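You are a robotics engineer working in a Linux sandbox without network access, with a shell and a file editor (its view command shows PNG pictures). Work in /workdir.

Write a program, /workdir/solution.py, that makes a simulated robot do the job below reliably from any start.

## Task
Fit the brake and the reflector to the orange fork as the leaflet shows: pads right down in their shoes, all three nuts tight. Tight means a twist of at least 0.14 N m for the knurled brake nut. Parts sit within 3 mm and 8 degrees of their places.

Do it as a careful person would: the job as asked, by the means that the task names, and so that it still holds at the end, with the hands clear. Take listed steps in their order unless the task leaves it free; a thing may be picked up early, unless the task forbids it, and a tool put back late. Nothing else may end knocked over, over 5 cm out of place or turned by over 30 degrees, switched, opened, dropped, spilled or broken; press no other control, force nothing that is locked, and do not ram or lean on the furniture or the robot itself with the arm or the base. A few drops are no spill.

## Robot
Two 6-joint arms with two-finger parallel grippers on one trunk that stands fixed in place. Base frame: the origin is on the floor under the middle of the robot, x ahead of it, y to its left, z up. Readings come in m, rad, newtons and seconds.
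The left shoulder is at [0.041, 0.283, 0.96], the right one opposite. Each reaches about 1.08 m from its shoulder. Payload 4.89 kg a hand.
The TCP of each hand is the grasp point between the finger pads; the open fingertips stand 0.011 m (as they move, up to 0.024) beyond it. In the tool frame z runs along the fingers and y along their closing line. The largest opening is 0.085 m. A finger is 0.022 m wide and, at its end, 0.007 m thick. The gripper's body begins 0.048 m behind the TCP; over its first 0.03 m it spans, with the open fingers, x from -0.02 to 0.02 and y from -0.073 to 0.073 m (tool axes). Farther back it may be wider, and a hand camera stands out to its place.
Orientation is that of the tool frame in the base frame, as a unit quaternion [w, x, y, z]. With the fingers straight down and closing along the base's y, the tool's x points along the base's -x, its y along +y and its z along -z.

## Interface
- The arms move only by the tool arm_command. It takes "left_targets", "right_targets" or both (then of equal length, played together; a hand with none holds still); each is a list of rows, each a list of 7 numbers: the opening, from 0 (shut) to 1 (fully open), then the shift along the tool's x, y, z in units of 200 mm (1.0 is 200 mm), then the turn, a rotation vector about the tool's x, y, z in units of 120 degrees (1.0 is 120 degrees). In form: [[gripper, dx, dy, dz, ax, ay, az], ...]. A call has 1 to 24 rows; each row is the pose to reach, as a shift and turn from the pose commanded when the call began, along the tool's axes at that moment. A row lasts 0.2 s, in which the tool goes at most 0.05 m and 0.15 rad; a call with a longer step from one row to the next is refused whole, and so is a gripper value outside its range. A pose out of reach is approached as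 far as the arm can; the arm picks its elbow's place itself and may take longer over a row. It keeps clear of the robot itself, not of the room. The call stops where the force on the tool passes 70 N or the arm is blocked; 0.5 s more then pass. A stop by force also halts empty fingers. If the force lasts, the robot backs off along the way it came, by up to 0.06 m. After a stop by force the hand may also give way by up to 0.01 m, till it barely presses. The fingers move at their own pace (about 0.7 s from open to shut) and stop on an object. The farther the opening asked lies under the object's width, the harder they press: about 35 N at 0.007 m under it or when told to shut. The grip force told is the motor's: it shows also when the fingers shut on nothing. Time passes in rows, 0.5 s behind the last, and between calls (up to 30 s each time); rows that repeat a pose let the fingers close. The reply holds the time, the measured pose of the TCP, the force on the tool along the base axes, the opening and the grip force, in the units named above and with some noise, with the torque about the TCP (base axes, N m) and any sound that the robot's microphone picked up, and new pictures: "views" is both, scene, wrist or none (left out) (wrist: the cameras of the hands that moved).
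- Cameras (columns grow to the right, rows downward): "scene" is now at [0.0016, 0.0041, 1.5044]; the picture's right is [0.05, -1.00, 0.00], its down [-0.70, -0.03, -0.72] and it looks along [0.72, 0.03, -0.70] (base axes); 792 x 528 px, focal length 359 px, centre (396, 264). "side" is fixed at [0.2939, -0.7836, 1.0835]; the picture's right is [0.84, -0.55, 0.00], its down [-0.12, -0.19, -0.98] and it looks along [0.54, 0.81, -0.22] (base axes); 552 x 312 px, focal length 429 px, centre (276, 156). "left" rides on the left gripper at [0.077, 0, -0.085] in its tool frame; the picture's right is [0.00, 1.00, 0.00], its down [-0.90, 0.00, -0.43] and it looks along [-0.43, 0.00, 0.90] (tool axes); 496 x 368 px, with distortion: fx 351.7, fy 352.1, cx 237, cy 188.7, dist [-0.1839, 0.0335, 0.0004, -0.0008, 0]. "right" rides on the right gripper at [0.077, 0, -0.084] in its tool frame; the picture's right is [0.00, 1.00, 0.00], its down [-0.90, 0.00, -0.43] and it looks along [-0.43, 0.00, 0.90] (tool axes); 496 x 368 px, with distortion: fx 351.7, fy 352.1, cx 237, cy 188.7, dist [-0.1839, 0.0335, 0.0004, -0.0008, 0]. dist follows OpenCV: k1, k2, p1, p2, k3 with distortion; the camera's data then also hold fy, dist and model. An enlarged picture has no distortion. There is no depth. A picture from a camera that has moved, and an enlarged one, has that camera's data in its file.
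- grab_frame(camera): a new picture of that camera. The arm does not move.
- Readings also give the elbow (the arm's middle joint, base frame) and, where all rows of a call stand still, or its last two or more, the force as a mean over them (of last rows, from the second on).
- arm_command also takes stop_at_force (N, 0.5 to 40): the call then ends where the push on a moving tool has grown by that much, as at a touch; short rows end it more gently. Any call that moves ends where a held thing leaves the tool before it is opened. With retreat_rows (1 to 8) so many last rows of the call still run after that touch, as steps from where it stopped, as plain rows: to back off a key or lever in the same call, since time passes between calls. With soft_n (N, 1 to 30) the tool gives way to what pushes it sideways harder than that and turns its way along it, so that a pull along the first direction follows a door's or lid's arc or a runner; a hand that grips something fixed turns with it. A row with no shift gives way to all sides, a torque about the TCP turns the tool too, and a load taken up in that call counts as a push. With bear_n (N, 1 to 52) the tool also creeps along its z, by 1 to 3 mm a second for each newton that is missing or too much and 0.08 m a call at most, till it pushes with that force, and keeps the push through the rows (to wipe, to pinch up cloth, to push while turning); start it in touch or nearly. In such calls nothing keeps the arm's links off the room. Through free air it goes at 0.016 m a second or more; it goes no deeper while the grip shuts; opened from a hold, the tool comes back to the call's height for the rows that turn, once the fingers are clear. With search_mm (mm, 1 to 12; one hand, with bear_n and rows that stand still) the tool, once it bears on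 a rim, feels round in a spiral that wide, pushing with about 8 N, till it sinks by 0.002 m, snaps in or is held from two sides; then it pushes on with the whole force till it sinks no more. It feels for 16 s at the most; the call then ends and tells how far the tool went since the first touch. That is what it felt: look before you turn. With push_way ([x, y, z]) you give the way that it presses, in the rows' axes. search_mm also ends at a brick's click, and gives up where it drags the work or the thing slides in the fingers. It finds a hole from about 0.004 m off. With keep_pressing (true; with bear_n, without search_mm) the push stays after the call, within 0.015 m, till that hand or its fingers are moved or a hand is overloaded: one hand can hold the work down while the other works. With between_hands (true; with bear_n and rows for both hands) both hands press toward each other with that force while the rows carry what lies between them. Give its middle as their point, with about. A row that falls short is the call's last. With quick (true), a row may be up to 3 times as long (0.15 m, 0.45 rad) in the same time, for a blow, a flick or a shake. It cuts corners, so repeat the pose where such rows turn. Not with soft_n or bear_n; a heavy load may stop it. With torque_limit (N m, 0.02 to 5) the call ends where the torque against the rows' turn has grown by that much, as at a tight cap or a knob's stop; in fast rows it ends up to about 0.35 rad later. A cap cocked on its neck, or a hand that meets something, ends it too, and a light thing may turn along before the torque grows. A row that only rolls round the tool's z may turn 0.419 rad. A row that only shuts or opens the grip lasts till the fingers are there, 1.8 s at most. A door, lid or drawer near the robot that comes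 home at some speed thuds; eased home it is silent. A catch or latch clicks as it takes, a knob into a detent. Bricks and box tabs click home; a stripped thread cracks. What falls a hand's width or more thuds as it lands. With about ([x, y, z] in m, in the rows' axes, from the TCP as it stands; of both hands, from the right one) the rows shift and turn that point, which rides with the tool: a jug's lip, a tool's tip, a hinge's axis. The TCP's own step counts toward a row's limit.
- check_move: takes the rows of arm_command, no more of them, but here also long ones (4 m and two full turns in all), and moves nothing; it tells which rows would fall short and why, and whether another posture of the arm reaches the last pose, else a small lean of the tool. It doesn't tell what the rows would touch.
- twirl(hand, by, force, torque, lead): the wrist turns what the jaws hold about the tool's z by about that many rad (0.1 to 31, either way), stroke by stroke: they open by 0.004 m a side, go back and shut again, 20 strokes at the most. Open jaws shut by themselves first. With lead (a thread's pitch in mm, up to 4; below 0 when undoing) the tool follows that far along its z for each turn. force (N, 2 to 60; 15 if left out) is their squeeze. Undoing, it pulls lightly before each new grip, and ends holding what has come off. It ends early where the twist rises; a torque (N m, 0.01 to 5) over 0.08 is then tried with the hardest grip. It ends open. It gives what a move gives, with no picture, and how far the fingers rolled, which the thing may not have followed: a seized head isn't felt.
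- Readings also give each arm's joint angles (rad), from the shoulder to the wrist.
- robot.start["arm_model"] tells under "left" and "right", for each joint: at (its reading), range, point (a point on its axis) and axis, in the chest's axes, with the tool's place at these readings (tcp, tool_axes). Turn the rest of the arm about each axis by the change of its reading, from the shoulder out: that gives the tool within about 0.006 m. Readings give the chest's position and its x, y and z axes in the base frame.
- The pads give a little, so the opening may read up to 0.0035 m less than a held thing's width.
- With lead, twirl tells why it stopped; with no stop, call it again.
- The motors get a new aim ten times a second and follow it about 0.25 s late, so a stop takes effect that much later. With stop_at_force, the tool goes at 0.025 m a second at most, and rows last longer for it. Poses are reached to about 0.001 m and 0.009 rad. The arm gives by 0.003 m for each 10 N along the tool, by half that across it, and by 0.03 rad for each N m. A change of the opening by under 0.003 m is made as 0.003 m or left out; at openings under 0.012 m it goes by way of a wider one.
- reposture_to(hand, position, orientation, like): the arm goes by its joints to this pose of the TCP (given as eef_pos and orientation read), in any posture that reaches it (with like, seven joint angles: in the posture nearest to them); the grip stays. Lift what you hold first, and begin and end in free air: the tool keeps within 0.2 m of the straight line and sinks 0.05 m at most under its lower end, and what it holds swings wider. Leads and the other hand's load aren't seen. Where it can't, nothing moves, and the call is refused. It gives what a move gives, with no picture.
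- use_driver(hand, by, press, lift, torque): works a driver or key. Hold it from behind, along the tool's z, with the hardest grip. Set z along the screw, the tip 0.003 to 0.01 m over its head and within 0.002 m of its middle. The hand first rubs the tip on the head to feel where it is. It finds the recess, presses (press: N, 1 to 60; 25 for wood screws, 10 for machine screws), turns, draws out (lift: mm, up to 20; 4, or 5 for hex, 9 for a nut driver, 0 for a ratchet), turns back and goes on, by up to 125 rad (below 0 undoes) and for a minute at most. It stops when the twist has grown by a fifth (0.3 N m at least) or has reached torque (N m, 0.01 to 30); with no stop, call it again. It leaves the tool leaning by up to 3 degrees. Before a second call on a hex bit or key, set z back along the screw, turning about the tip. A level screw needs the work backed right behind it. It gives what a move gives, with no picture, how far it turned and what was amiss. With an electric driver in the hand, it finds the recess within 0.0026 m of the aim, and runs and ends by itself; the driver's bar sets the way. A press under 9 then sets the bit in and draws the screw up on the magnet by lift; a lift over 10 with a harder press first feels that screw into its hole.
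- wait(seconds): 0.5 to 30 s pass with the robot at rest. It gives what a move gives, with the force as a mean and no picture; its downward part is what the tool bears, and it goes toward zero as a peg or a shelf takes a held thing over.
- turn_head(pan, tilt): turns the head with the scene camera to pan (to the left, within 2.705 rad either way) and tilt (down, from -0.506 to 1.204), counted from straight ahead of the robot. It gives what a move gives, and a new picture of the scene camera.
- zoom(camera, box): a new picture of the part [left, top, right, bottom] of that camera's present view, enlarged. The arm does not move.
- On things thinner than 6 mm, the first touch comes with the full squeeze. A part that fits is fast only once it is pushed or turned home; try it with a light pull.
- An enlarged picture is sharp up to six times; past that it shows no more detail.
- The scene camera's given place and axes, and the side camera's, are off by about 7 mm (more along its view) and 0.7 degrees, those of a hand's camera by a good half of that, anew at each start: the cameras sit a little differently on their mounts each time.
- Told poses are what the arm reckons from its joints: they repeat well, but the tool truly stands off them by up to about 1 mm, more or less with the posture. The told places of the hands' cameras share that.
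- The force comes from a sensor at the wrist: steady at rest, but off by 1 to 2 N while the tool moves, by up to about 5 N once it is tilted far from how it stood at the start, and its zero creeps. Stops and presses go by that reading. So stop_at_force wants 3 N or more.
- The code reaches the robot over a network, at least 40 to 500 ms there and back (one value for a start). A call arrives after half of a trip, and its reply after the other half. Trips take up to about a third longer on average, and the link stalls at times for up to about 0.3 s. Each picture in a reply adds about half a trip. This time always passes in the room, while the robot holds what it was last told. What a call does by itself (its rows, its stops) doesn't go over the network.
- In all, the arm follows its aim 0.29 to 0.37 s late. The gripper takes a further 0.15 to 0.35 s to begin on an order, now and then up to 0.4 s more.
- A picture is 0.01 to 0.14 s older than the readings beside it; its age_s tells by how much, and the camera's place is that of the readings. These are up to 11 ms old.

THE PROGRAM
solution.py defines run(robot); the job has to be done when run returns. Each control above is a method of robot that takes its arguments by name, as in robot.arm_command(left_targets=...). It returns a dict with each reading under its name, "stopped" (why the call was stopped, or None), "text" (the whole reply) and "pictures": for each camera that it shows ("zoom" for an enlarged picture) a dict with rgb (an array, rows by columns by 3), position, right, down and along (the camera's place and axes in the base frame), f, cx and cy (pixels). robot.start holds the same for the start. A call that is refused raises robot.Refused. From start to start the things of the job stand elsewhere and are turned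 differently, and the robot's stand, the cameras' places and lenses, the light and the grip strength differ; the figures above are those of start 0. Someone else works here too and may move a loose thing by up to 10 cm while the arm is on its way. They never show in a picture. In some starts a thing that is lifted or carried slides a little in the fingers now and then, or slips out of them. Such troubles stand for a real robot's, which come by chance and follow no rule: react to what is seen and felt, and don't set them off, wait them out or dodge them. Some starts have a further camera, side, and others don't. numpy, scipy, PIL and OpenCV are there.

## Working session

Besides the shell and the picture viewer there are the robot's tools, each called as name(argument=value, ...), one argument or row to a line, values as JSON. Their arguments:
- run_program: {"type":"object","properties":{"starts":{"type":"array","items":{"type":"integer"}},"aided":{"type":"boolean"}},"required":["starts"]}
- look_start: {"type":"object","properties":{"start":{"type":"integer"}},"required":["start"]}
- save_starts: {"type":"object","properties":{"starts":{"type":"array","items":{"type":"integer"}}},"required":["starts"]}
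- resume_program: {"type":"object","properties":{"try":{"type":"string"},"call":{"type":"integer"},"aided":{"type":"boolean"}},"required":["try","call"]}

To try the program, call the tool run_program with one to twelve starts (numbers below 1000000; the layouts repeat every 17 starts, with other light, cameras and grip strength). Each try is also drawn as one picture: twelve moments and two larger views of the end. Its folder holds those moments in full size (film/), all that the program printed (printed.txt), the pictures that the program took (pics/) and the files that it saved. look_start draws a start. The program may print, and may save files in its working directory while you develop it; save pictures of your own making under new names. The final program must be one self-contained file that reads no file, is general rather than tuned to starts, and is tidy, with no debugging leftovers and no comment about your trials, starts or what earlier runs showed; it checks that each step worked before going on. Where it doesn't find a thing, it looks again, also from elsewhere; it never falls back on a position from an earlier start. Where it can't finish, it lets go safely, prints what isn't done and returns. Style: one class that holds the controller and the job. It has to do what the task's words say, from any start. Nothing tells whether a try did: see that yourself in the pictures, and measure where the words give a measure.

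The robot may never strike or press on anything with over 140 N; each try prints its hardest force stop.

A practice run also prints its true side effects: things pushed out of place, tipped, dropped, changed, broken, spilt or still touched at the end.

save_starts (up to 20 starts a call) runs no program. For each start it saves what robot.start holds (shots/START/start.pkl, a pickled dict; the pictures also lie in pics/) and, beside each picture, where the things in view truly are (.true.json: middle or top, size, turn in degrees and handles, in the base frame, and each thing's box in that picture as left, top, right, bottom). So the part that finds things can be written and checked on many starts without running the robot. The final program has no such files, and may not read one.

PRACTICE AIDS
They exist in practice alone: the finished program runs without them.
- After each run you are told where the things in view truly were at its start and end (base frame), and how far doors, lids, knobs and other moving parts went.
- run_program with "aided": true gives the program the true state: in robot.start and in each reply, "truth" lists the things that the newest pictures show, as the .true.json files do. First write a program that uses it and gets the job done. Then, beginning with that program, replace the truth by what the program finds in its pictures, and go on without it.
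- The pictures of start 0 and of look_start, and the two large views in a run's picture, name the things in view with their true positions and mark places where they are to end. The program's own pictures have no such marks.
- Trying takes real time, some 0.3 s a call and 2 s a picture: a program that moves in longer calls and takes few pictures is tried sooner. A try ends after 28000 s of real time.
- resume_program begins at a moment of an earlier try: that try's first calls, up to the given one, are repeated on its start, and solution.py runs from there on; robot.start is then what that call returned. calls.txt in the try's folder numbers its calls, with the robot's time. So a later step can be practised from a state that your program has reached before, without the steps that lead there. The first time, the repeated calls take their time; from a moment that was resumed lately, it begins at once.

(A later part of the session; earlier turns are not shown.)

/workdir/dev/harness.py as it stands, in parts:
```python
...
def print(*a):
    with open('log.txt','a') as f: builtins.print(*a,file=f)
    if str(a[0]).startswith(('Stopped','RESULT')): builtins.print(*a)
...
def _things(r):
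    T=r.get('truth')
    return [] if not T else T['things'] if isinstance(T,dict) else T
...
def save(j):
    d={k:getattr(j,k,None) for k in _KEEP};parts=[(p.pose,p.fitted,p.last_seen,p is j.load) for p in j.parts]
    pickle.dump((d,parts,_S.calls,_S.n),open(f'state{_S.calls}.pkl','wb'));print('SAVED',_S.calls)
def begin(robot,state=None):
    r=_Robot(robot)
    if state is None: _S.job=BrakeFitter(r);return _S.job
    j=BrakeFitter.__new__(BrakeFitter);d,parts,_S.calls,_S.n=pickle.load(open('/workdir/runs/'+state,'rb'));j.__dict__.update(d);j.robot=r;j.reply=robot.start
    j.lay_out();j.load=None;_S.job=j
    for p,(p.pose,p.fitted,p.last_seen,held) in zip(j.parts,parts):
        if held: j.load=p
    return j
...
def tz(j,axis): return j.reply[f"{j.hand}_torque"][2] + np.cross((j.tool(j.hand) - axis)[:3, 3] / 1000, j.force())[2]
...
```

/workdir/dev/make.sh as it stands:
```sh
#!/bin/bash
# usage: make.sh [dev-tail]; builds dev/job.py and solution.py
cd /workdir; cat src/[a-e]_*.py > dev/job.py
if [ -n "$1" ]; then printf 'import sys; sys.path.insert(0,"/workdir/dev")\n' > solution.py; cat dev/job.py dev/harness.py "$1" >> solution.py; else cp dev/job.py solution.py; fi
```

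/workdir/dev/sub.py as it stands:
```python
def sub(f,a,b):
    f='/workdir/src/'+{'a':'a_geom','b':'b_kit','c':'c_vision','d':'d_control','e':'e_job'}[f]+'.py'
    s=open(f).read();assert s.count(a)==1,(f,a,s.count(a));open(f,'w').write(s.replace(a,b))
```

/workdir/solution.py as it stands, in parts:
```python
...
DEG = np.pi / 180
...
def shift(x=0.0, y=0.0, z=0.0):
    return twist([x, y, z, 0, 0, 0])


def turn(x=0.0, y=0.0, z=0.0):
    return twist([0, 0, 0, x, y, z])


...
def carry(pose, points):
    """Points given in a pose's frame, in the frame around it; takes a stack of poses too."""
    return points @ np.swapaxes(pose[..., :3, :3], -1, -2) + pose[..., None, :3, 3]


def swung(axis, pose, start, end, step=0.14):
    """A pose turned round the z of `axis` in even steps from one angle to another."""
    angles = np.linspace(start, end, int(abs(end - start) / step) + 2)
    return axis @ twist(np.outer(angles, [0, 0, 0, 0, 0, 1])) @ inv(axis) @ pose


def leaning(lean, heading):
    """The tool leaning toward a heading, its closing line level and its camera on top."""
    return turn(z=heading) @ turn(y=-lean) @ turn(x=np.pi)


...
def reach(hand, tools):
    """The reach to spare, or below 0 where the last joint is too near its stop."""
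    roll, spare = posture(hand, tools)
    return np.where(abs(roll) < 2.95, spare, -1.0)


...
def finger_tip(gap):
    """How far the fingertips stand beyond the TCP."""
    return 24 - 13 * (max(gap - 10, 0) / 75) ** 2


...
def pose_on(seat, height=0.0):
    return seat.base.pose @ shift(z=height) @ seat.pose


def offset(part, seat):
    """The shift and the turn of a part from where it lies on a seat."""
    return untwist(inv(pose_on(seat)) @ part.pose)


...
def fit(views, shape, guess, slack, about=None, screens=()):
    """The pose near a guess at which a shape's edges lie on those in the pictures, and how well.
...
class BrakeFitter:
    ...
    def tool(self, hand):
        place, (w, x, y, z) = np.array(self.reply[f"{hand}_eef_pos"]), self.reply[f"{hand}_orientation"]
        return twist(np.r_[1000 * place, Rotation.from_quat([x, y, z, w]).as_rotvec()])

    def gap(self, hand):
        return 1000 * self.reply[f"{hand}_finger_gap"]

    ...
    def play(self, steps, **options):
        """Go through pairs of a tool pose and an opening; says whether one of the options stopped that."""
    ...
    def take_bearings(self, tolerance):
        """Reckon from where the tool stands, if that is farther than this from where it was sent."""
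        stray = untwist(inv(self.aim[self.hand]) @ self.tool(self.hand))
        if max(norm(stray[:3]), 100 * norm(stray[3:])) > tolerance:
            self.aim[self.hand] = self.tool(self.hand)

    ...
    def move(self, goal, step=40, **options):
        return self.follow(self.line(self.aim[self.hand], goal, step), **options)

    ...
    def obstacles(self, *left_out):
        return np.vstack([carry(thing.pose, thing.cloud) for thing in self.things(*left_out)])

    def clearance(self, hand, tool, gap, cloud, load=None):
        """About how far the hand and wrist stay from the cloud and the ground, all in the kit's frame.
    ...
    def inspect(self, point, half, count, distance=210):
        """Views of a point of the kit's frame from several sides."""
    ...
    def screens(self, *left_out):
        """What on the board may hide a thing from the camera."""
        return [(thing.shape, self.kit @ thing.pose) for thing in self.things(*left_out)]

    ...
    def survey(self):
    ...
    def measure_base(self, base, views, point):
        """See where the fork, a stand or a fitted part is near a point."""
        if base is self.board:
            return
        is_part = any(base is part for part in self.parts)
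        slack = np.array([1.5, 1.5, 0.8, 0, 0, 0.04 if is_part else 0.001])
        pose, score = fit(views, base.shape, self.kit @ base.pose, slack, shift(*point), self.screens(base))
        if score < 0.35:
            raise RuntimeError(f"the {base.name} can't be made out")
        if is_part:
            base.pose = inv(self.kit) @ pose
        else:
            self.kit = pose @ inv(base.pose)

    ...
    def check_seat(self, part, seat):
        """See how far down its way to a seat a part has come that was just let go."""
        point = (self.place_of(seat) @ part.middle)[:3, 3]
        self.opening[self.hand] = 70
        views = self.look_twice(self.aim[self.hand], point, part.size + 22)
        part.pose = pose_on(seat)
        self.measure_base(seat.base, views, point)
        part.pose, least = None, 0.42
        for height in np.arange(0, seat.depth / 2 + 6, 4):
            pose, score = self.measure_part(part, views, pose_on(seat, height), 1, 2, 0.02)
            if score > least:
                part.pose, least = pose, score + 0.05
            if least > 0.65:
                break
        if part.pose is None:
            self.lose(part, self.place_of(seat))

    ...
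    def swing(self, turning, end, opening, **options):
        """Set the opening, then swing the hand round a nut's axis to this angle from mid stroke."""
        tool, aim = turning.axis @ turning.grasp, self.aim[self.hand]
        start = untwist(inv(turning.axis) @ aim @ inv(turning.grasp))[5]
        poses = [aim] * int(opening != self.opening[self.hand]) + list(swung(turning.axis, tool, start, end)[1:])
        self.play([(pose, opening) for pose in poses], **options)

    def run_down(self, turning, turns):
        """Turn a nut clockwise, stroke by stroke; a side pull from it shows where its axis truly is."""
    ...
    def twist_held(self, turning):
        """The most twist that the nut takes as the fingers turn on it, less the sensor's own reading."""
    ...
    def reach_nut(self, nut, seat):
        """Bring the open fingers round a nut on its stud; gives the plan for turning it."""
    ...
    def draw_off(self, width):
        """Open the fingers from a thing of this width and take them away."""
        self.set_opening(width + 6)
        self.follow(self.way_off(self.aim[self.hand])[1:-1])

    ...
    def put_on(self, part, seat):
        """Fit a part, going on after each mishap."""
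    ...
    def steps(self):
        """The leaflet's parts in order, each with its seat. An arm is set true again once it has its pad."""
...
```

View /tmp/m.png

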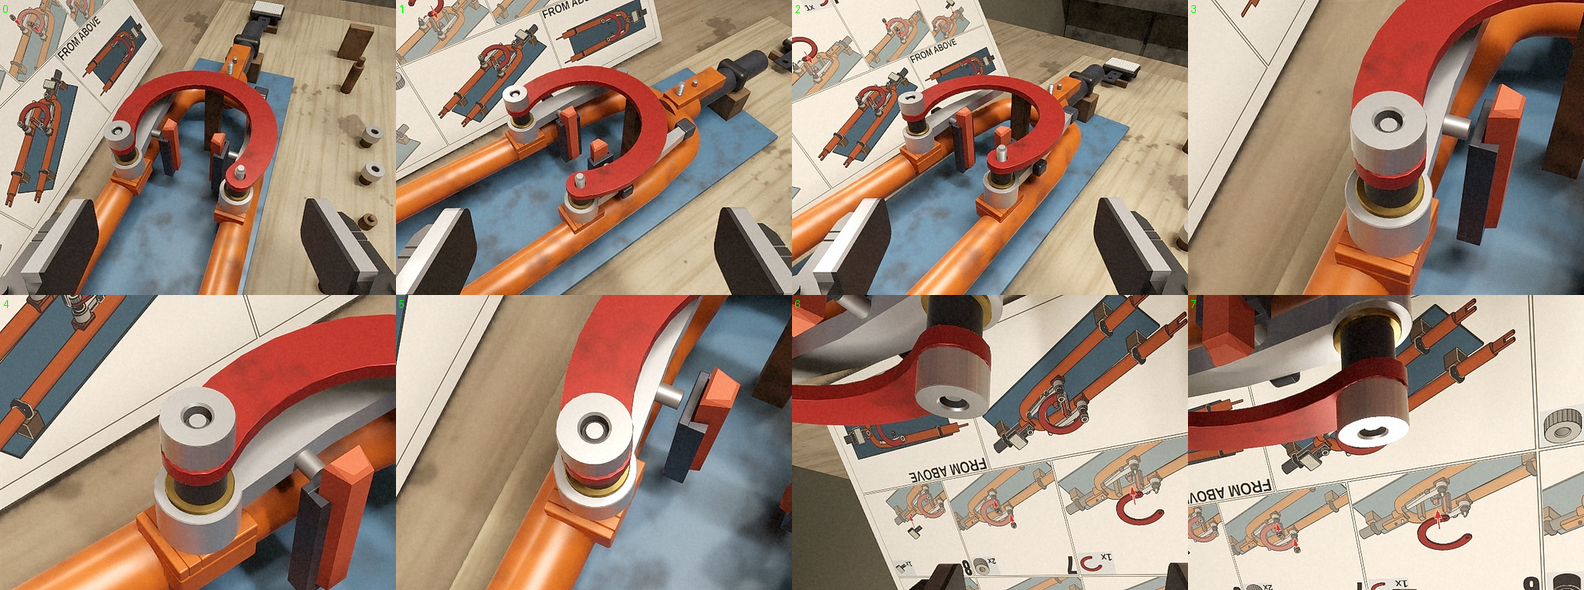

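```bash
cd /workdir/dev; for s in 510 512 513 515 516 517 519 520 522 525 526; do echo -n "$s: "; awk '{if($4=="zoom"){if(n>60)printf "%d-%d(%d) ",$1-n,$1-1,n; n=0} else n++}' ../runs/037_start$s/calls.txt; echo; done;  for s in 306 307 308 309 310 311 314 316 317 318 319 320; do echo -n "$s: "; awk '{if($4=="zoom"){if(n>60)printf "%d-%d(%d) ",$1-n,$1-1,n; n=0} else n++}' ../runs/034_start$s/calls.txt; echo; done; for s in 512 519 522 525; do echo $s; awk '{printf "%s", ($4=="zoom"?"Z":"."); if($1%100==0) print " "$1" "$2}' ../runs/037_start$s/calls.txt; echo; done; ls; ls ../runs | grep -E '^02[3-8]' | tr '\n' ' '
```

```text
510: 421-521(101) 575-670(96) 751-854(104) 
512: 453-588(136) 631-799(169) 882-1021(140) 
513: 504-602(99) 645-742(98) 812-921(110) 
515: 461-561(101) 606-706(101) 779-878(100) 
516: 433-525(93) 578-666(89) 740-838(99) 
517: 498-600(103) 638-731(94) 815-914(100) 
519: 719-817(99) 859-959(101) 1038-1145(108) 
520: 466-564(99) 606-703(98) 778-875(98) 
522: 642-736(95) 778-954(177) 1019-1124(106) 
525: 426-565(140) 613-786(174) 862-960(99) 
526: 457-553(97) 599-700(102) 771-879(109) 
306: 402-499(98) 544-640(97) 705-793(89) 
307: 526-695(170) 736-897(162) 977-1079(103) 
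308: 457-550(94) 602-702(101) 776-873(98) 
309: 467-604(138) 653-747(95) 815-912(98) 
310: 438-605(168) 662-793(132) 871-968(98) 
311: 507-606(100) 651-750(100) 823-929(107) 
314: 426-527(102) 571-668(98) 742-848(107) 
316: 460-555(96) 601-691(91) 769-865(97) 
317: 494-601(108) 646-743(98) 840-953(114) 
318: 428-529(102) 573-668(96) 795-935(141) 
319: 448-545(98) 589-709(121) 776-868(93) 
320: 421-518(98) 564-659(96) 739-837(99) 
512
......Z.Z.Z.Z.Z.Z.Z.Z.Z.Z.Z..Z.Z.Z.Z.Z.Z.Z.Z.Z.Z.Z..Z.Z..Z.......Z.ZZ..............Z.Z...Z.Z.Z...... 100 212.5
.Z.ZZ...........Z.Z..Z.Z.Z.......Z.ZZ...........Z.Z.Z.Z..Z.......Z.ZZ.......................Z.Z...Z. 200 382.3
Z...Z..........Z.Z...Z.Z.Z.......Z.ZZ.................Z.Z.Z.Z.Z........Z.ZZ............Z.Z...Z.Z.Z.. 300 555.9
......Z.ZZ.......Z.Z...Z.Z...Z......Z.ZZ.......Z.Z...Z.Z...Z......Z.ZZ............Z.Z...Z.Z.Z......Z 400 741.7
.ZZ.........Z.Z.Z.Z...Z........Z.ZZ........Z.Z.Z.Z.Z................................................ 500 988.8
........................................................................................Z.Z..Z.Z...Z 600 1170.2
......Z.ZZ.........Z.Z...Z.Z.Z...................................................................... 700 1435.5
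...................................................................................................Z 800 1594.5
.Z....Z.Z.Z........Z.ZZ...........Z.Z.Z.Z...Z........Z.ZZ...............Z.Z.Z.Z.Z................... 900 1785.5
.................................................................................................... 1000 2047.2
.....................Z.Z..
519
......Z.Z.Z.Z.Z.Z.Z.Z.Z.Z.Z..Z.Z.Z.Z.Z.Z.Z.Z.Z.Z.Z.Z.Z.Z........Z.ZZ...........Z.Z....Z.Z..Z.......Z 100 245.8
.ZZ...........Z.Z.Z.Z..Z.......Z.ZZ................Z.ZZ...........Z.Z.Z..Z.ZZ.......Z.Z..Z.Z..Z..... 200 442.1
..Z.ZZ..............Z.ZZ..................Z.ZZ...................Z.ZZ.................Z.ZZ.......... 300 592.9
........Z.ZZ.................Z.Z.Z..Z.ZZ...........Z.Z....Z.Z.Z.Z.Z.Z.Z.Z.Z.Z.Z.Z..Z......Z.ZZ...... 400 788.6
.....Z.Z...Z.Z...Z.......Z.ZZ...................Z.Z...Z.Z...Z......Z.ZZ..................Z.Z...Z.Z.Z 500 1001.6
.........Z.Z.Z.Z...Z........Z.ZZ.................Z.ZZ........Z.Z.Z.Z..Z........Z.ZZ.........Z.Z.Z.Z. 600 1204.5
..Z......Z.ZZ.........Z.Z...Z.Z.Z......Z.ZZ.......Z.Z..Z.Z.Z......Z.ZZ.......Z.Z.Z.Z.Z......Z.ZZ.... 700 1409.2
.........Z.Z.Z.Z.Z.................................................................................. 800 1711.0
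.................Z.Z..Z.Z..Z......Z.ZZ.........Z.Z...Z.Z.Z.......................................... 900 1979.0
...........................................................Z.Z...Z.Z.Z......Z.ZZ...............Z.Z.Z 1000 2209.4
.Z.Z......Z.ZZ..............Z.Z.Z.Z.Z............................................................... 1100 2493.6
.............................................Z.Z.
522
......Z.Z.Z.Z.Z.Z.Z.Z.Z.Z.Z..Z.Z.Z.Z.Z.Z.Z.Z.Z.Z.Z.Z.Z.Z.........Z.Z.Z.Z.Z.Z.Z.Z.Z.Z.Z.Z...Z........ 100 226.7
...Z.Z.Z.Z.Z.Z.Z.Z.Z.Z.Z.Z..Z..........Z.Z.Z.Z.Z.Z.Z.Z.Z.Z.Z.Z..Z.......Z.ZZ.......Z.Z..Z.Z...Z..... 200 461.9
.Z.ZZ............Z.Z....Z.Z.Z.Z.Z.Z.Z.Z.Z.Z.Z.Z.Z........Z.ZZ.........Z.Z....Z.Z..Z........Z.ZZ..... 300 671.0
....Z.Z.Z.Z..Z.......Z.ZZ....................Z.Z....Z.Z...Z......Z.ZZ.................Z.ZZ.......... 400 846.7
....................Z.Z...Z.Z.Z................Z.Z.Z.Z...Z........Z.ZZ........Z.Z.Z.Z..Z........Z.ZZ 500 1022.4
........Z.Z.Z.Z...Z......Z.ZZ............Z.Z...Z.Z.Z......Z.ZZ............Z.Z..Z.Z.Z......Z.ZZ...... 600 1208.1
.....Z.Z.Z.Z.Z......Z.ZZ........Z.Z.Z.Z.Z........................................................... 700 1481.8
....................................Z.Z..Z.Z..Z......Z.ZZ.........Z.Z...Z.Z.Z....................... 800 1690.2
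.................................................................................................... 900 1943.2
......................................................Z.Z...Z.Z.Z......Z.ZZ.......Z.Z.Z.Z.Z......Z.Z 1000 2107.4
Z........Z.Z.Z.Z.Z.................................................................................. 1100 2398.6
........................Z.Z.
525
......Z.Z.Z.Z.Z.Z.Z.Z.Z.Z.Z..Z.Z.Z.Z.Z.Z.Z.Z.Z.Z.Z..Z.Z.Z.......Z.ZZ.........Z.Z...Z.Z...Z.......Z.Z 100 211.2
Z..........Z.Z..Z.Z.Z.......Z.ZZ............Z.Z.Z.Z..Z.......Z.ZZ.................Z.Z...Z.Z.Z....... 200 384.3
Z.ZZ......................Z.Z.Z.Z..Z........Z.ZZ.......Z.Z.Z.Z..Z.......Z.ZZ.......Z.Z.Z.Z...Z...... 300 558.7
..Z.ZZ...........Z.Z.Z.Z...Z........Z.ZZ.......Z.Z.Z.Z.Z......Z.ZZ.......Z.Z.Z.Z.Z.......Z.ZZ....... 400 722.7
................Z.Z.Z.Z.Z........................................................................... 500 997.9
.................................................................Z.Z..Z.Z.Z......Z.ZZ............... 600 1136.1
...Z.Z.Z.Z.Z........................................................................................ 700 1394.0
......................................................................................Z.Z..Z.Z.Z.... 800 1554.3
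...Z.ZZ.......Z.Z.Z.Z..Z......Z.ZZ..................Z.Z.Z.Z.Z....................................... 900 1766.6
............................................................Z.Z..
__pycache__
ba.py
cover.py
dbg1.py
dbg2.py
dbg3.py
dropcheck.py
e1.py
e2.py
e3.py
e4.py
e5.py
e6.py
e7.py
e8.py
edge.py
ep2.py
eps.py
full.py
go.py
grips.py
hard.py
harness.py
heights.py
job.py
job028.py
kin.py
lg.sh
lib.py
make.sh
meas.py
mem.py
mlcheck.py
mlset.pkl
mlset.py
mont.py
off.py
pk.sh
plancheck.py
quick.py
r67.py
shapes1.py
shapes2.py
shapes3.py
sitecheck.py
slides.py
spotcheck.py
sq.sh
sr.sh
srcheck.py
sub.py
t1.py
tr.sh
tries.py
v1.py
v2.py
v3.py
v4.py
v5.py
v6.py
w1.py
wl.sh
x1.py
x2.py
x3.py
x4.py
x5.py
x6.py
y1.py
y2.py
y3.py
y4.py
y5.py
y6.py
z1.py
z2.py
z3.py
023_start0 023_start11 023_start7 024_start0 024_start1 024_start10 024_start11 024_start12 024_start16 024_start2 024_start3 024_start4 024_start5 024_start6 024_start7 025_start107 025_start125 025_start143 025_start17 025_start179 025_start197 025_start215 025_start33 025_start35 025_start53 025_start71 025_start89 026_start17 026_start179 026_start197 026_start53 027_start20 027_start28 027_start29 027_start31 027_start39 027_start42 027_start45 027_start49 027_start50 027_start62 027_start63 027_start64 028_start179 028_start21 028_start22 028_start25 028_start27 028_start30 028_start32 028_start46 028_start48 028_start53 028_start67 028_start79 
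```

```bash
cd /workdir; sed -n '/^def verdict/,$p' runs/026_start179/solution.py | sed -n '14,90p' | cut -c1-220; ls runs/026_start179 | head -20; head -c 5000 runs/026_start179/log.txt; ls runs | grep -v _start | head
```

```text
def run(robot):
    j=begin(robot);st=j.steps();j.survey()
    j.put_on(*st[-2]);st[-2][0].pose=pose_on(st[-2][1])
    nut,seat=st[-1];j.carry_on(nut,seat);save(j)
    T=j.reach_nut(nut,seat);H=j.hand;P=T.axis[:3,3].copy();h=offset(nut,seat)[2]
    def Y():
        y=yaw(j,P);return y[0] if y else None
    G=lambda:j.reply[H+'_grasp_force']
    print('X h',h,Y(),'lean',np.degrees(np.arccos(-(T.axis@T.grasp)[2,2].clip(-1,1))))
    for _ in range(int(5.3*np.pi/T.swing)): j.stroke(T)
    last=Y();stuck=0
    for k in range(30):
        j.swing(T,20*DEG,24);j.take_bearings(.7);t0=tz(j,T.axis);j.swing(T,20*DEG,9);row=[]
        for a in (12,4,-4,-12,-20):
            j.swing(T,a*DEG,9);row.append(tz(j,T.axis)-t0)
        y=Y();print('X down',np.array(row),y,G())
        if y is not None and last is not None and not 25<(last-y)%360<300: stuck+=1
        last=y
        if stuck>=2: break
    save(j)
    def strokes(gap,n,**o):
        out=[]
        for _ in range(n):
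            j.swing(T,30*DEG,24);j.take_bearings(.7);j.swing(T,-30*DEG,gap,**o);out.append(Y())
        return out
    def profile(gap):
        A=np.linspace(20,-20,13)*DEG;R=[]
        for g in (24,gap):
            j.swing(T,A[0],24)
            for a in A: j.swing(T,a,g);R.append(tz(j,T.axis))
        i,g=np.reshape(R,(2,-1));d=g-np.polyval(np.polyfit(A,i,1),A)
        return f'{np.round(100*d).astype(int)} sm {np.convolve(d,np.ones(3)/3,"valid").max():.3f} idle sd {np.std(i-np.polyval(np.polyfit(A,i,1),A)):.3f} grip {G()} yaw {Y()}'
    def limits(gap):
        out=''
        for lim in (.10,.13,.16,.19,.22,.26,.30):
            j.swing(T,20*DEG,24);j.swing(T,20*DEG,gap);j.swing(T,-20*DEG,gap,torque_limit=lim);s=bool(j.reply['stopped']);out+=f' {lim}:{int(s)}'
            if not s and out[:-7].endswith('0'): break
        return out+f' yaw {Y()}'
    def regrasp(g):
        j.swing(T,0,24);j.move(shift(z=15)@T.axis@T.grasp,5);T.grasp=g;j.move(shift(z=15)@T.axis@T.grasp,5);j.move(T.axis@T.grasp,2.5,stop_at_force=5)
    print('X A strokes',strokes(9,3));print('X A prof',profile(9));print('X A lim',limits(9))
    print('X B strokes',strokes(0,3));print('X B prof',profile(0));print('X B lim',limits(0));print('X open lim',limits(24))
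    g0=T.grasp
    for name,g in (('deep',shift(z=-1.8)@g0),('shallow',shift(z=3.5)@g0)):
        regrasp(g);print('X',name,strokes(0,2),profile(0))
    regrasp(g0)
    out=[]
    for _ in range(3):
        j.swing(T,30*DEG,24);j.swing(T,30*DEG,0);j.play([(p,0) for p in swung(T.axis,T.axis@T.grasp,30*DEG,-30*DEG,.4)[1:]],quick=True);out.append(Y())
    print('X quick',out)
    out=[]
    for _ in range(2):
        j.swing(T,20*DEG,24);j.swing(T,20*DEG,0);j.play([(p,0) for p in swung(T.axis,T.axis@T.grasp,20*DEG,-20*DEG,.02)[1:]]);out.append(Y())
    print('X slow',out)
    V=shift(z=3)@turn(z=np.arctan2(*T.grasp[1::-1,0]))@leaning(0,0)@shift(z=-finger_tip(18))
    if reach(H,T.axis@V)>5 and j.clearance(H,inv(j.kit)@T.axis@V,26,j.obstacles(nut))>1:
        regrasp(V);print('X vertical',strokes(0,2),profile(0));j.swing(T,0,24)
        for q in (.14,.2,.3):
            j.reply=j.robot.twirl(hand=H,by=1.5,force=60,torque=q,lead=1);print('X TWIRL',q,j.reply['stopped'],j.reply['text'][-300:].replace('\n','|'),Y())
        j.aim[H]=j.tool(H);j.opening[H]=j.gap(H)
    j.draw_off(18)
calls.txt
f001_find_kit.jpg
f002_find_kit.jpg
f003_spot.jpg
f004_spot.jpg
f005_spot.jpg
f006_spot.jpg
f007_spot.jpg
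f008_spot.jpg
f009_spot.jpg
f010_spot.jpg
f011_spot.jpg
f012_spot.jpg
f013_spot.jpg
f014_spot.jpg
f015_come_to.jpg
f016_come_to.jpg
f017_measure_load.jpg
f018_measure_load.jpg
f019_measure_base.jpg
19 t=38 calibrate : 8 found gap 85.3 F [-0.4  0.5 -0.1] (22s)
36 t=65 calibrate : 8 found gap 85.3 F [-1.   2.1 -1.6] (21s)
  fit001 find_kit q=0.60 [-7.2  2.  -1.2 -0.   0.   0.1] 
  fit002 find_kit q=0.57 [ 0.1  0.1 -0.4 -0.   0.  -0. ] 
42 t=76 find_kit :  gap 85.3 F [-1.1  1.7 -1.3] (11s)
  fit003 spot q=0.57 [ 1.7 -2.5  1.4 16.4 -0.2  1.6] err [ 0.5 -1.7  0.6] dyaw 0 tilt 44/44
  fit004 spot q=0.23 [-0.2  0.6 -2.  -2.1  2.8 -4.4] err [-9.5 30.2 -0.3] dyaw 3 tilt 73/44
  fit005 spot q=0.17 [-1.9  2.1 -1.   3.5  2.8 -3.1] err [-2.7  5.9 22.6] dyaw 179 tilt 169/44
  fit006 spot q=0.32 [ 1.2  1.7 -2.6 -4.7  1.  -0.3] err [ 2.1 -0.2  4.9] dyaw 1 tilt 41/44
  fit007 spot q=0.29 [ 1.5 -4.2  0.9 13.6 -0.  -0.5] err [-2.1  7.9 31.4] dyaw -9 tilt 144/44
  fit008 spot q=0.16 [ 0.5  0.6 -0.  11.5  6.6  4.9] err [-13.6   2.1   9.7] dyaw 172 tilt 161/44
42 t=76 spot clamp arm: 1 found gap 85.3 F [-1.1  1.7 -1.3] (14s)
  fit009 spot q=0.69 [ 2.1  1.7 -0.4 -7.8 -1.2  3. ] err [-0.8  0.5  0.7] dyaw -0 tilt 55/55
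  fit010 spot q=0.34 [ 0.8  3.5  0.7 -2.7  1.7  2.6] err [ -2.2 -10.3  -3.2] dyaw 3 tilt 66/55
  fit011 spot q=0.10 [1.9 0.2 0.1 2.5 1.8 0.6] err [13.7 18.7 16. ] dyaw -25 tilt 166/55
  fit012 spot q=0.27 [ -2.8  -0.2   1.6 -18.5   1.3   0.4] err [36.2  9.3 -6.6] dyaw -0 tilt 80/55
  fit013 spot q=0.23 [-0.3 -0.5 -1.3  0.5  1.8 -1.2] err [ 16.6 -38.2  31.7] dyaw -90 tilt 96/55
  fit014 spot q=0.28 [-0.8 -0.7 -0.5  7.7 -2.2 -2. ] err [32.  -4.9 -7.4] dyaw -1 tilt 54/55
42 t=76 spot cradle arm: 1 found gap 85.3 F [-1.1  1.7 -1.3] (12s)
SAVED 42
42 t=76 survey :  gap 85.3 F [-1.1  1.7 -1.3] (91s)
42 t=76 route reflector: cost 0.88 right w52 seat fork g[36.  0.  6.] [lean 30 az 90 camz 0.5 spare 48][lean 30 az 90 camz 0.5 spare 38] (0s)
  fit015 come_to q=0.59 [-0.3  1.1  0.1  0.4 -2.3  0.4] err [ 0.5 -1.  -0.3] dyaw 0 tilt 2/0
  fit016 come_to q=0.68 [-0.4 -0.1 -0.  -0.  -0.  -0.3] err [ 0.6 -1.3 -0.3] dyaw -0 tilt 2/0
56 t=123 take reflector:  gap 52.1 F [-2.2 -0.1  2.6] (33s)
57 t=125 slide : False gap 52.1 F [-2.4 -0.7  0.7] h 15.0 (3s)
  fit017 measure_load q=0.62 [-0.3 -0.3  0.  -0.  -0.7  0.1] err [ 0.9 -1.  -1.4] dyaw -0 tilt 1/3
  fit018 measure_load q=0.62 [-0.3 -0.3 -0.  -0.1 -1.2  0.1] err [ 0.9 -1.  -1.4] dyaw -0 tilt 1/3
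  fit019 measure_base q=0.62 [-0.6  0.9  1.3 -0.  -0.   0. ] 
65 t=136 line_up :  gap 52.1 F [-2.1  0.9  1.2] (14s)
  STOP call 67: stopped in row 5 (right hand): the force on the tool changed by as much as was asked; the commanded pose now l
67 t=143 slide : True gap 52.1 F [-2.1  0.2  2.3] h 2.0 (12s)
73 t=151 bear_down : False gap 52.1 F [-2.1  0.5  8.9] (18s)
73 t=151 insert : True gap 52.1 F [-2.1  0.5  8.9] h 1.9 (29s)
  fit020 measure_base q=0.61 [-0.2 -0.1  0.3  0.   0.  -0. ] 
  fit021 check_seat q=0.66 [-0.   0.3 -0.9  0.4 -0.4 -0.3] err [ 0.5 -1.1  0.2] dyaw -0 tilt 1/0
79 t=158 check_seat reflector: off [-0.3  0.3 -0.6  0.4  0.5 -0.3] gap 69.9 F [-1.6  0.4  1.4] (4s)
SAVED 79
79 t=158 put_on reflector:  gap 69.9 F [-1.6  0.4  1.4] (87s)
79 t=158 route nut: cost 0.27 right w18 seat fork g[-0.  0.  9.] [lean 23 az 112 camz 0.4 spare 149][lean 23 az 75 camz 0.4 spare 48] (1s)
  fit022 come_to q=0.79 [ 0.3 -1.  -0.5 -0.  -0.   0. ] err [ 1.2 -0.8  0.4] tilt 0/0
  fit023 come_to q=0.80 [ 0. -0. -0.  0.  0.  0.] err [ 1.2 -0.8  0.4] tilt 0/0
89 t=178 take nut:  gap 17.6 F [0.5 1.2 1.3] (16s)
90 t=180 slide : False gap 17.6 F [-2.2  0.7  0.1] h 21.3 (4s)
  fit024 measure_load q=0.79 [-0.3 -0.6  0.1 -0.  -0.   0.2] err [ 1.  -0.4  0.1] tilt 0/1
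  fit025 measure_base q=0.68 [ 0.1  0.3  0.5 -0.  -0.   0. ] 
98 t=191 line_up :  gap 17.6 F [-1.4 -0.3  1.2] (14s)
  STOP call 99: stopped in row 13 (right hand): the force on the tool changed by as much as was asked; the commanded pose now 
99 t=195 slide : True gap 17.6 F [-2.  -0.1  1.2] h 5.2 (7s)
102 t=199 catch_thread : True gap 17.6 F [-0.2  2.3 -3.6] (15s)
102 t=199 insert : True gap 17.6 F [-0.2  2.3 -3.6] h 5.2 (21s)
  fit026 measure_base q=0.58 [ 0.1  0.2 -0.7  0.   0.  -0. ] 
  fit027 check_seat q=0.81 [ 0.1 -0.   5.   0.   0.  -0. ] err [ 0.7 -0.8 -0.3] tilt 0/0
108 t=207 check_seat nut: off [ 0.   0.1  5.  -0.   0.  -0. ] gap 69.9 F [-1.6 -1.6  1.1] (5s)
SAVED 108
108 t=207 plan_strokes nut: right swing 35 lean 30 az 60 camz 0.5 spare 87 gap 69.9 F [-1.6 -1.6  1.1] (0s)
  fit028 measure_base q=0.67 [ 0.1 -0.2 -0.8  0.   0.   0. ] 
  fit029 reach_nut q=0.75 [ 0.   0.1  1.2  0.   0.  -0. ] err [ 0.8 -0.7  0.1] tilt 0/0
X h 6.23343923016273 -152.0 lean 30.00129916806834
X down [0.03 0.05 0.07 0.08 0.18] 125.0 15.8
X down [-0.02  0.02  0.07  0.09  0.19] 85.0 19.1
X down [0.08 0.07 0.09 0.19 0.12] 46.0 16.2
X down [0.07 0.09 0.14 0.12 0.2 ] 5.0 19.6
X down [0.02 0.07 0.07 0.14 0.23] -34.0 15.1
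X down [0.06 0.04 0.08 0.08 0.17] -66.0 15.2
X down [0.07 0.05 0.12 0.14 0.2 ] -97.0 14.9
X down [-0.    0.06  0.09  0.18  0.27] -120.0 15.7
X down [0.14 0.16 0.1  0.15 0.27] -121.0 15.4
SAVED 244
X A strokes [-122.0, -124.0, -124.0]
X A pro
```

```bash
cd /workdir; for s in 179 53 197 17; do echo == $s; grep '^X' runs/026_start$s/log.txt | grep -v 'X down' | cut -c1-260; done; sed -n 778,790p runs/037_start525/calls.txt;  sed -n 946,956p runs/037_start522/calls.txt; sed -n 791,801p runs/037_start512/calls.txt
```

```text
== 179
X h 6.23343923016273 -152.0 lean 30.00129916806834
X A strokes [-122.0, -124.0, -124.0]
X A prof [ 3  0  6  6 12  7 10  6  7  4  0  3  4] sm 0.094 idle sd 0.025 grip 14.8 yaw -124.0
X A lim  0.1:1 0.13:1 0.16:1 0.19:1 0.22:0 0.26:0 yaw -124.0
X B strokes [-125.0, -125.0, -125.0]
X B prof [-7  0  3  6 14 17 10 16 10  0  7  6 12] sm 0.143 idle sd 0.028 grip 22.1 yaw -126.0
X B lim  0.1:1 0.13:1 0.16:1 0.19:0 0.22:0 yaw -126.0
X open lim  0.1:1 0.13:1 0.16:0 0.19:0 yaw -126.0
X deep [-126.0, -126.0] [-1  1  2 10 15 17 10  8 11  7 -1  6 10] sm 0.140 idle sd 0.025 grip 21.6 yaw -126.0
== 53
X h 6.18110367817269 44.0 lean 48.00086207994015
X A strokes [77.0, 77.0, 76.0]
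X A prof [ 2  1 -4 -2 10  5 13  9 12 15 10 -5  6] sm 0.122 idle sd 0.034 grip 20.8 yaw 76.0
X A lim  0.1:0 0.13:0 yaw 76.0
X B strokes [73.0, 73.0, 73.0]
X B prof [-6  9 10  0  8 11 12 21  9 14 10 11 19] sm 0.148 idle sd 0.032 grip 28.9 yaw 73.0
X B lim  0.1:1 0.13:0 0.16:0 yaw 72.0
X open lim  0.1:1 0.13:1 0.16:1 0.19:0 0.22:0 yaw 72.0
X deep [72.0, 72.0] [ 4  6  8  7  7 13 19 18 23 10 13 11  6] sm 0.197 idle sd 0.045 grip 28.6 yaw 72.0
== 197
X h 6.674662542422311 -121.0 lean 24.00150822353143
X A strokes [-91.0, -91.0, -91.0]
X A prof [ 1 11  5  7  6  8 15 12 15 11  9  6  8] sm 0.138 idle sd 0.022 grip 19.4 yaw -92.0
X A lim  0.1:1 0.13:1 0.16:1 0.19:0 0.22:0 yaw -92.0
X B strokes [-95.0, -95.0, -95.0]
X B prof [-3 17 15 14  9  7 17 17 23 19 21 11 10] sm 0.210 idle sd 0.022 grip 26.4 yaw -96.0
X B lim  0.1:1 0.13:1 0.16:1 0.19:0 0.22:1 0.26:0 0.3:0 yaw -97.0
X open lim  0.1:0 0.13:0 yaw -97.0
X deep [-97.0, -97.0] [ 1 18 15  8  9  4 14 15 21 20 21 20 11] sm 0.207 idle sd 0.016 grip 27.1 yaw -98.0
== 17
X h 6.8630550686725655 22.0 lean 5.999788041071322
X A strokes [48.0, 48.0, 48.0]
X A prof [ 2 16 12 11  9  6  3  3  6 10 16 13 11] sm 0.135 idle sd 0.009 grip 25.6 yaw 48.0
X A lim  0.1:1 0.13:1 0.16:1 0.19:1 0.22:0 0.26:0 yaw 47.0
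X B strokes [45.0, 45.0, 45.0]
X B prof [-2 17 21 15 15 13  9  7  4 13 20 22 20] sm 0.204 idle sd 0.012 grip 34.5 yaw 44.0
X B lim  0.1:1 0.13:1 0.16:1 0.19:1 0.22:1 0.26:1 0.3:0 yaw 44.0
X open lim  0.1:0 0.13:0 yaw 44.0
X deep [44.0, 44.0] [ 2 17 23 20 14 14 -1 -3  2 11 20 22 19] sm 0.203 idle sd 0.014 grip 35.1 yaw 44.0
778 1523.8 s arm_command
779 1524.7 s arm_command
780 1525.7 s arm_command
781 1526.6 s arm_command
782 1527.5 s arm_command
783 1528.5 s arm_command
784 1529.8 s arm_command
785 1531.3 s arm_command
786 1533.2 s arm_command
787 1533.2 s zoom
788 1534.4 s arm_command
789 1534.4 s zoom
790 1538.2 s arm_command
946 2022.5 s arm_command
947 2023.5 s arm_command
948 2024.6 s arm_command
949 2025.6 s arm_command
950 2026.6 s arm_command
951 2027.7 s arm_command
952 2029.1 s arm_command
953 2030.8 s arm_command
954 2032.8 s arm_command
955 2032.9 s zoom
956 2034.1 s arm_command
791 1585.1 s arm_command
792 1586.0 s arm_command
793 1586.9 s arm_command
794 1587.9 s arm_command
795 1588.8 s arm_command
796 1589.7 s arm_command
797 1591.0 s arm_command
798 1592.6 s arm_command
799 1594.4 s arm_command
800 1594.5 s zoom
801 1595.7 s arm_command
```

```bash
cd /workdir/dev; cat > ed.py <<'EOF'
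from sub import sub
sub('e','''        """See where the fork, a stand or a fitted part is near a point."""
        if base is self.board:
            return
        is_part = any(base is part for part in self.parts)
        slack = np.array([1.5, 1.5, 0.8, 0, 0, 0.04 if is_part else 0.001])
        pose, score = fit(views, base.shape, self.kit @ base.pose, slack, shift(*point), self.screens(base))
        if score < 0.35:
''','''        """See where the fork, a stand or a fitted part is near a point; at need, views from elsewhere are added."""
        if base is self.board:
            return
        is_part = any(base is part for part in self.parts)
        guess, slack = self.kit @ base.pose, np.array([1.5, 1.5, 0.8, 0, 0, 0.04 if is_part else 0.001])
        pose, score = fit(views, base.shape, guess, slack, shift(*point), self.screens(base))
        if score < 0.35:
            more = self.inspect(carry(inv(self.kit), point[None])[0], 60, 3, 190)
            pose, score = fit(more, base.shape, guess, slack, shift(*point), self.screens(base))
            views += more
        if score < 0.35:
''')
sub('e','''        part.pose = pose_on(seat)
        self.measure_base(seat.base, views, point)
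        part.pose, least = None, 0.42
''','''        part.pose = part.last_seen = pose_on(seat)
        try:
            self.measure_base(seat.base, views, point)
        finally:
            part.pose, least = None, 0.42
''')
EOF
python ed.py; cat > y7.py <<'EOF'
def run(robot):
    j=begin(robot);st=j.steps();j.survey()
    j.put_on(*st[-2]);st[-2][0].pose=pose_on(st[-2][1])
    nut,seat=st[-1];real=j.screw;j.screw=lambda *a:True;j.put_on(nut,seat)
    T=j.reach_nut(nut,seat);H=j.hand;P=T.axis[:3,3].copy();h=offset(nut,seat)[2]
    def Y():
        for cam in (H,'scene'):
            r=j.robot.grab_frame(camera=cam)
            L=[t for t in _things(r) if 'nut' in t['name'] and norm(1000*np.array(t['centre'][:2])-P[:2])<10]
            if L: return int(L[0]['yaw'])
    G=lambda:j.reply[H+'_grasp_force']
    print('X h',round(h,1),Y(),'lean',round(np.degrees(np.arccos(-(T.axis@T.grasp)[2,2].clip(-1,1)))))
    j.run_down(T,h+.7);y=Y();t=j.twist_held(T);print('X round1',y,round(t,3),Y(),'grip',G())
    for k in range(2):
        j.run_down(T,1.2);y=Y();t=j.twist_held(T);print('X round',y,round(t,3),Y())
    save(j)
    def strokes(step,n,**o):
        out=[]
        for _ in range(n):
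            j.swing(T,30*DEG,24);j.take_bearings(.7);j.swing(T,30*DEG,0);j.play([(p,0) for p in swung(T.axis,T.axis@T.grasp,30*DEG,-30*DEG,step)[1:]],**o);out.append(Y())
        return out
    print('X slow',strokes(.02,1))
    print('X quick',strokes(.4,3,quick=True))
    out=[]
    for a in (15,5,-5,10,0,-10):
        j.swing(T,a*DEG,24);j.take_bearings(.7);j.swing(T,a*DEG,0)
        j.play([(T.axis@turn(z=(a-20)*DEG)@T.grasp,0)]*2,quick=True)
        if a in(-5,-10): out.append(Y())
    print('X flick',out)
    A=np.linspace(20,-20,11)*DEG;idle=[]
    for a in A: j.swing(T,a,24);idle.append(tz(j,T.axis))
    base=np.polyfit(A,idle,1)
    def curve(angles):
        j.swing(T,angles[0]*DEG,24);j.swing(T,angles[0]*DEG,0);out=[]
        for a in angles:
            j.swing(T,a*DEG,0);out.append(f'{100*(tz(j,T.axis)-np.polyval(base,a*DEG)):.0f}@{Y()}')
        return ' '.join(out)
    print('X undo',curve(np.arange(-20,21,3)))
    print('X redo',curve(np.arange(20,-21,-2)))
    print('X redo',curve(np.arange(20,-21,-2)))
    print('X normal',strokes(.14,3))
    print('X quick',strokes(.4,3,quick=True))
    V=shift(z=3)@turn(z=np.arctan2(*T.grasp[1::-1,0]))@leaning(0,0)@shift(z=-finger_tip(18))
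    if reach(H,T.axis@V)>5 and reach(H,shift(z=15)@T.axis@V)>2 and j.clearance(H,inv(j.kit)@T.axis@V,26,j.obstacles(nut))>1:
        j.swing(T,0,24);j.move(shift(z=15)@T.axis@T.grasp,5);T.grasp=V;j.move(shift(z=15)@T.axis@T.grasp,5);j.move(T.axis@T.grasp,2.5,stop_at_force=5)
        for q in (.14,.2,.3):
            j.reply=j.robot.twirl(hand=H,by=1.5,force=60,torque=q,lead=1);print('X TWIRL',q,j.reply['stopped'],j.reply['text'][-300:].replace('\n','|'),Y())
        j.aim[H]=j.tool(H);j.opening[H]=j.gap(H)
    j.draw_off(18)
EOF
cd ..; dev/make.sh dev/y7.py; python -c "import ast;ast.parse(open('solution.py').read())"
```

```text
(no output)
```

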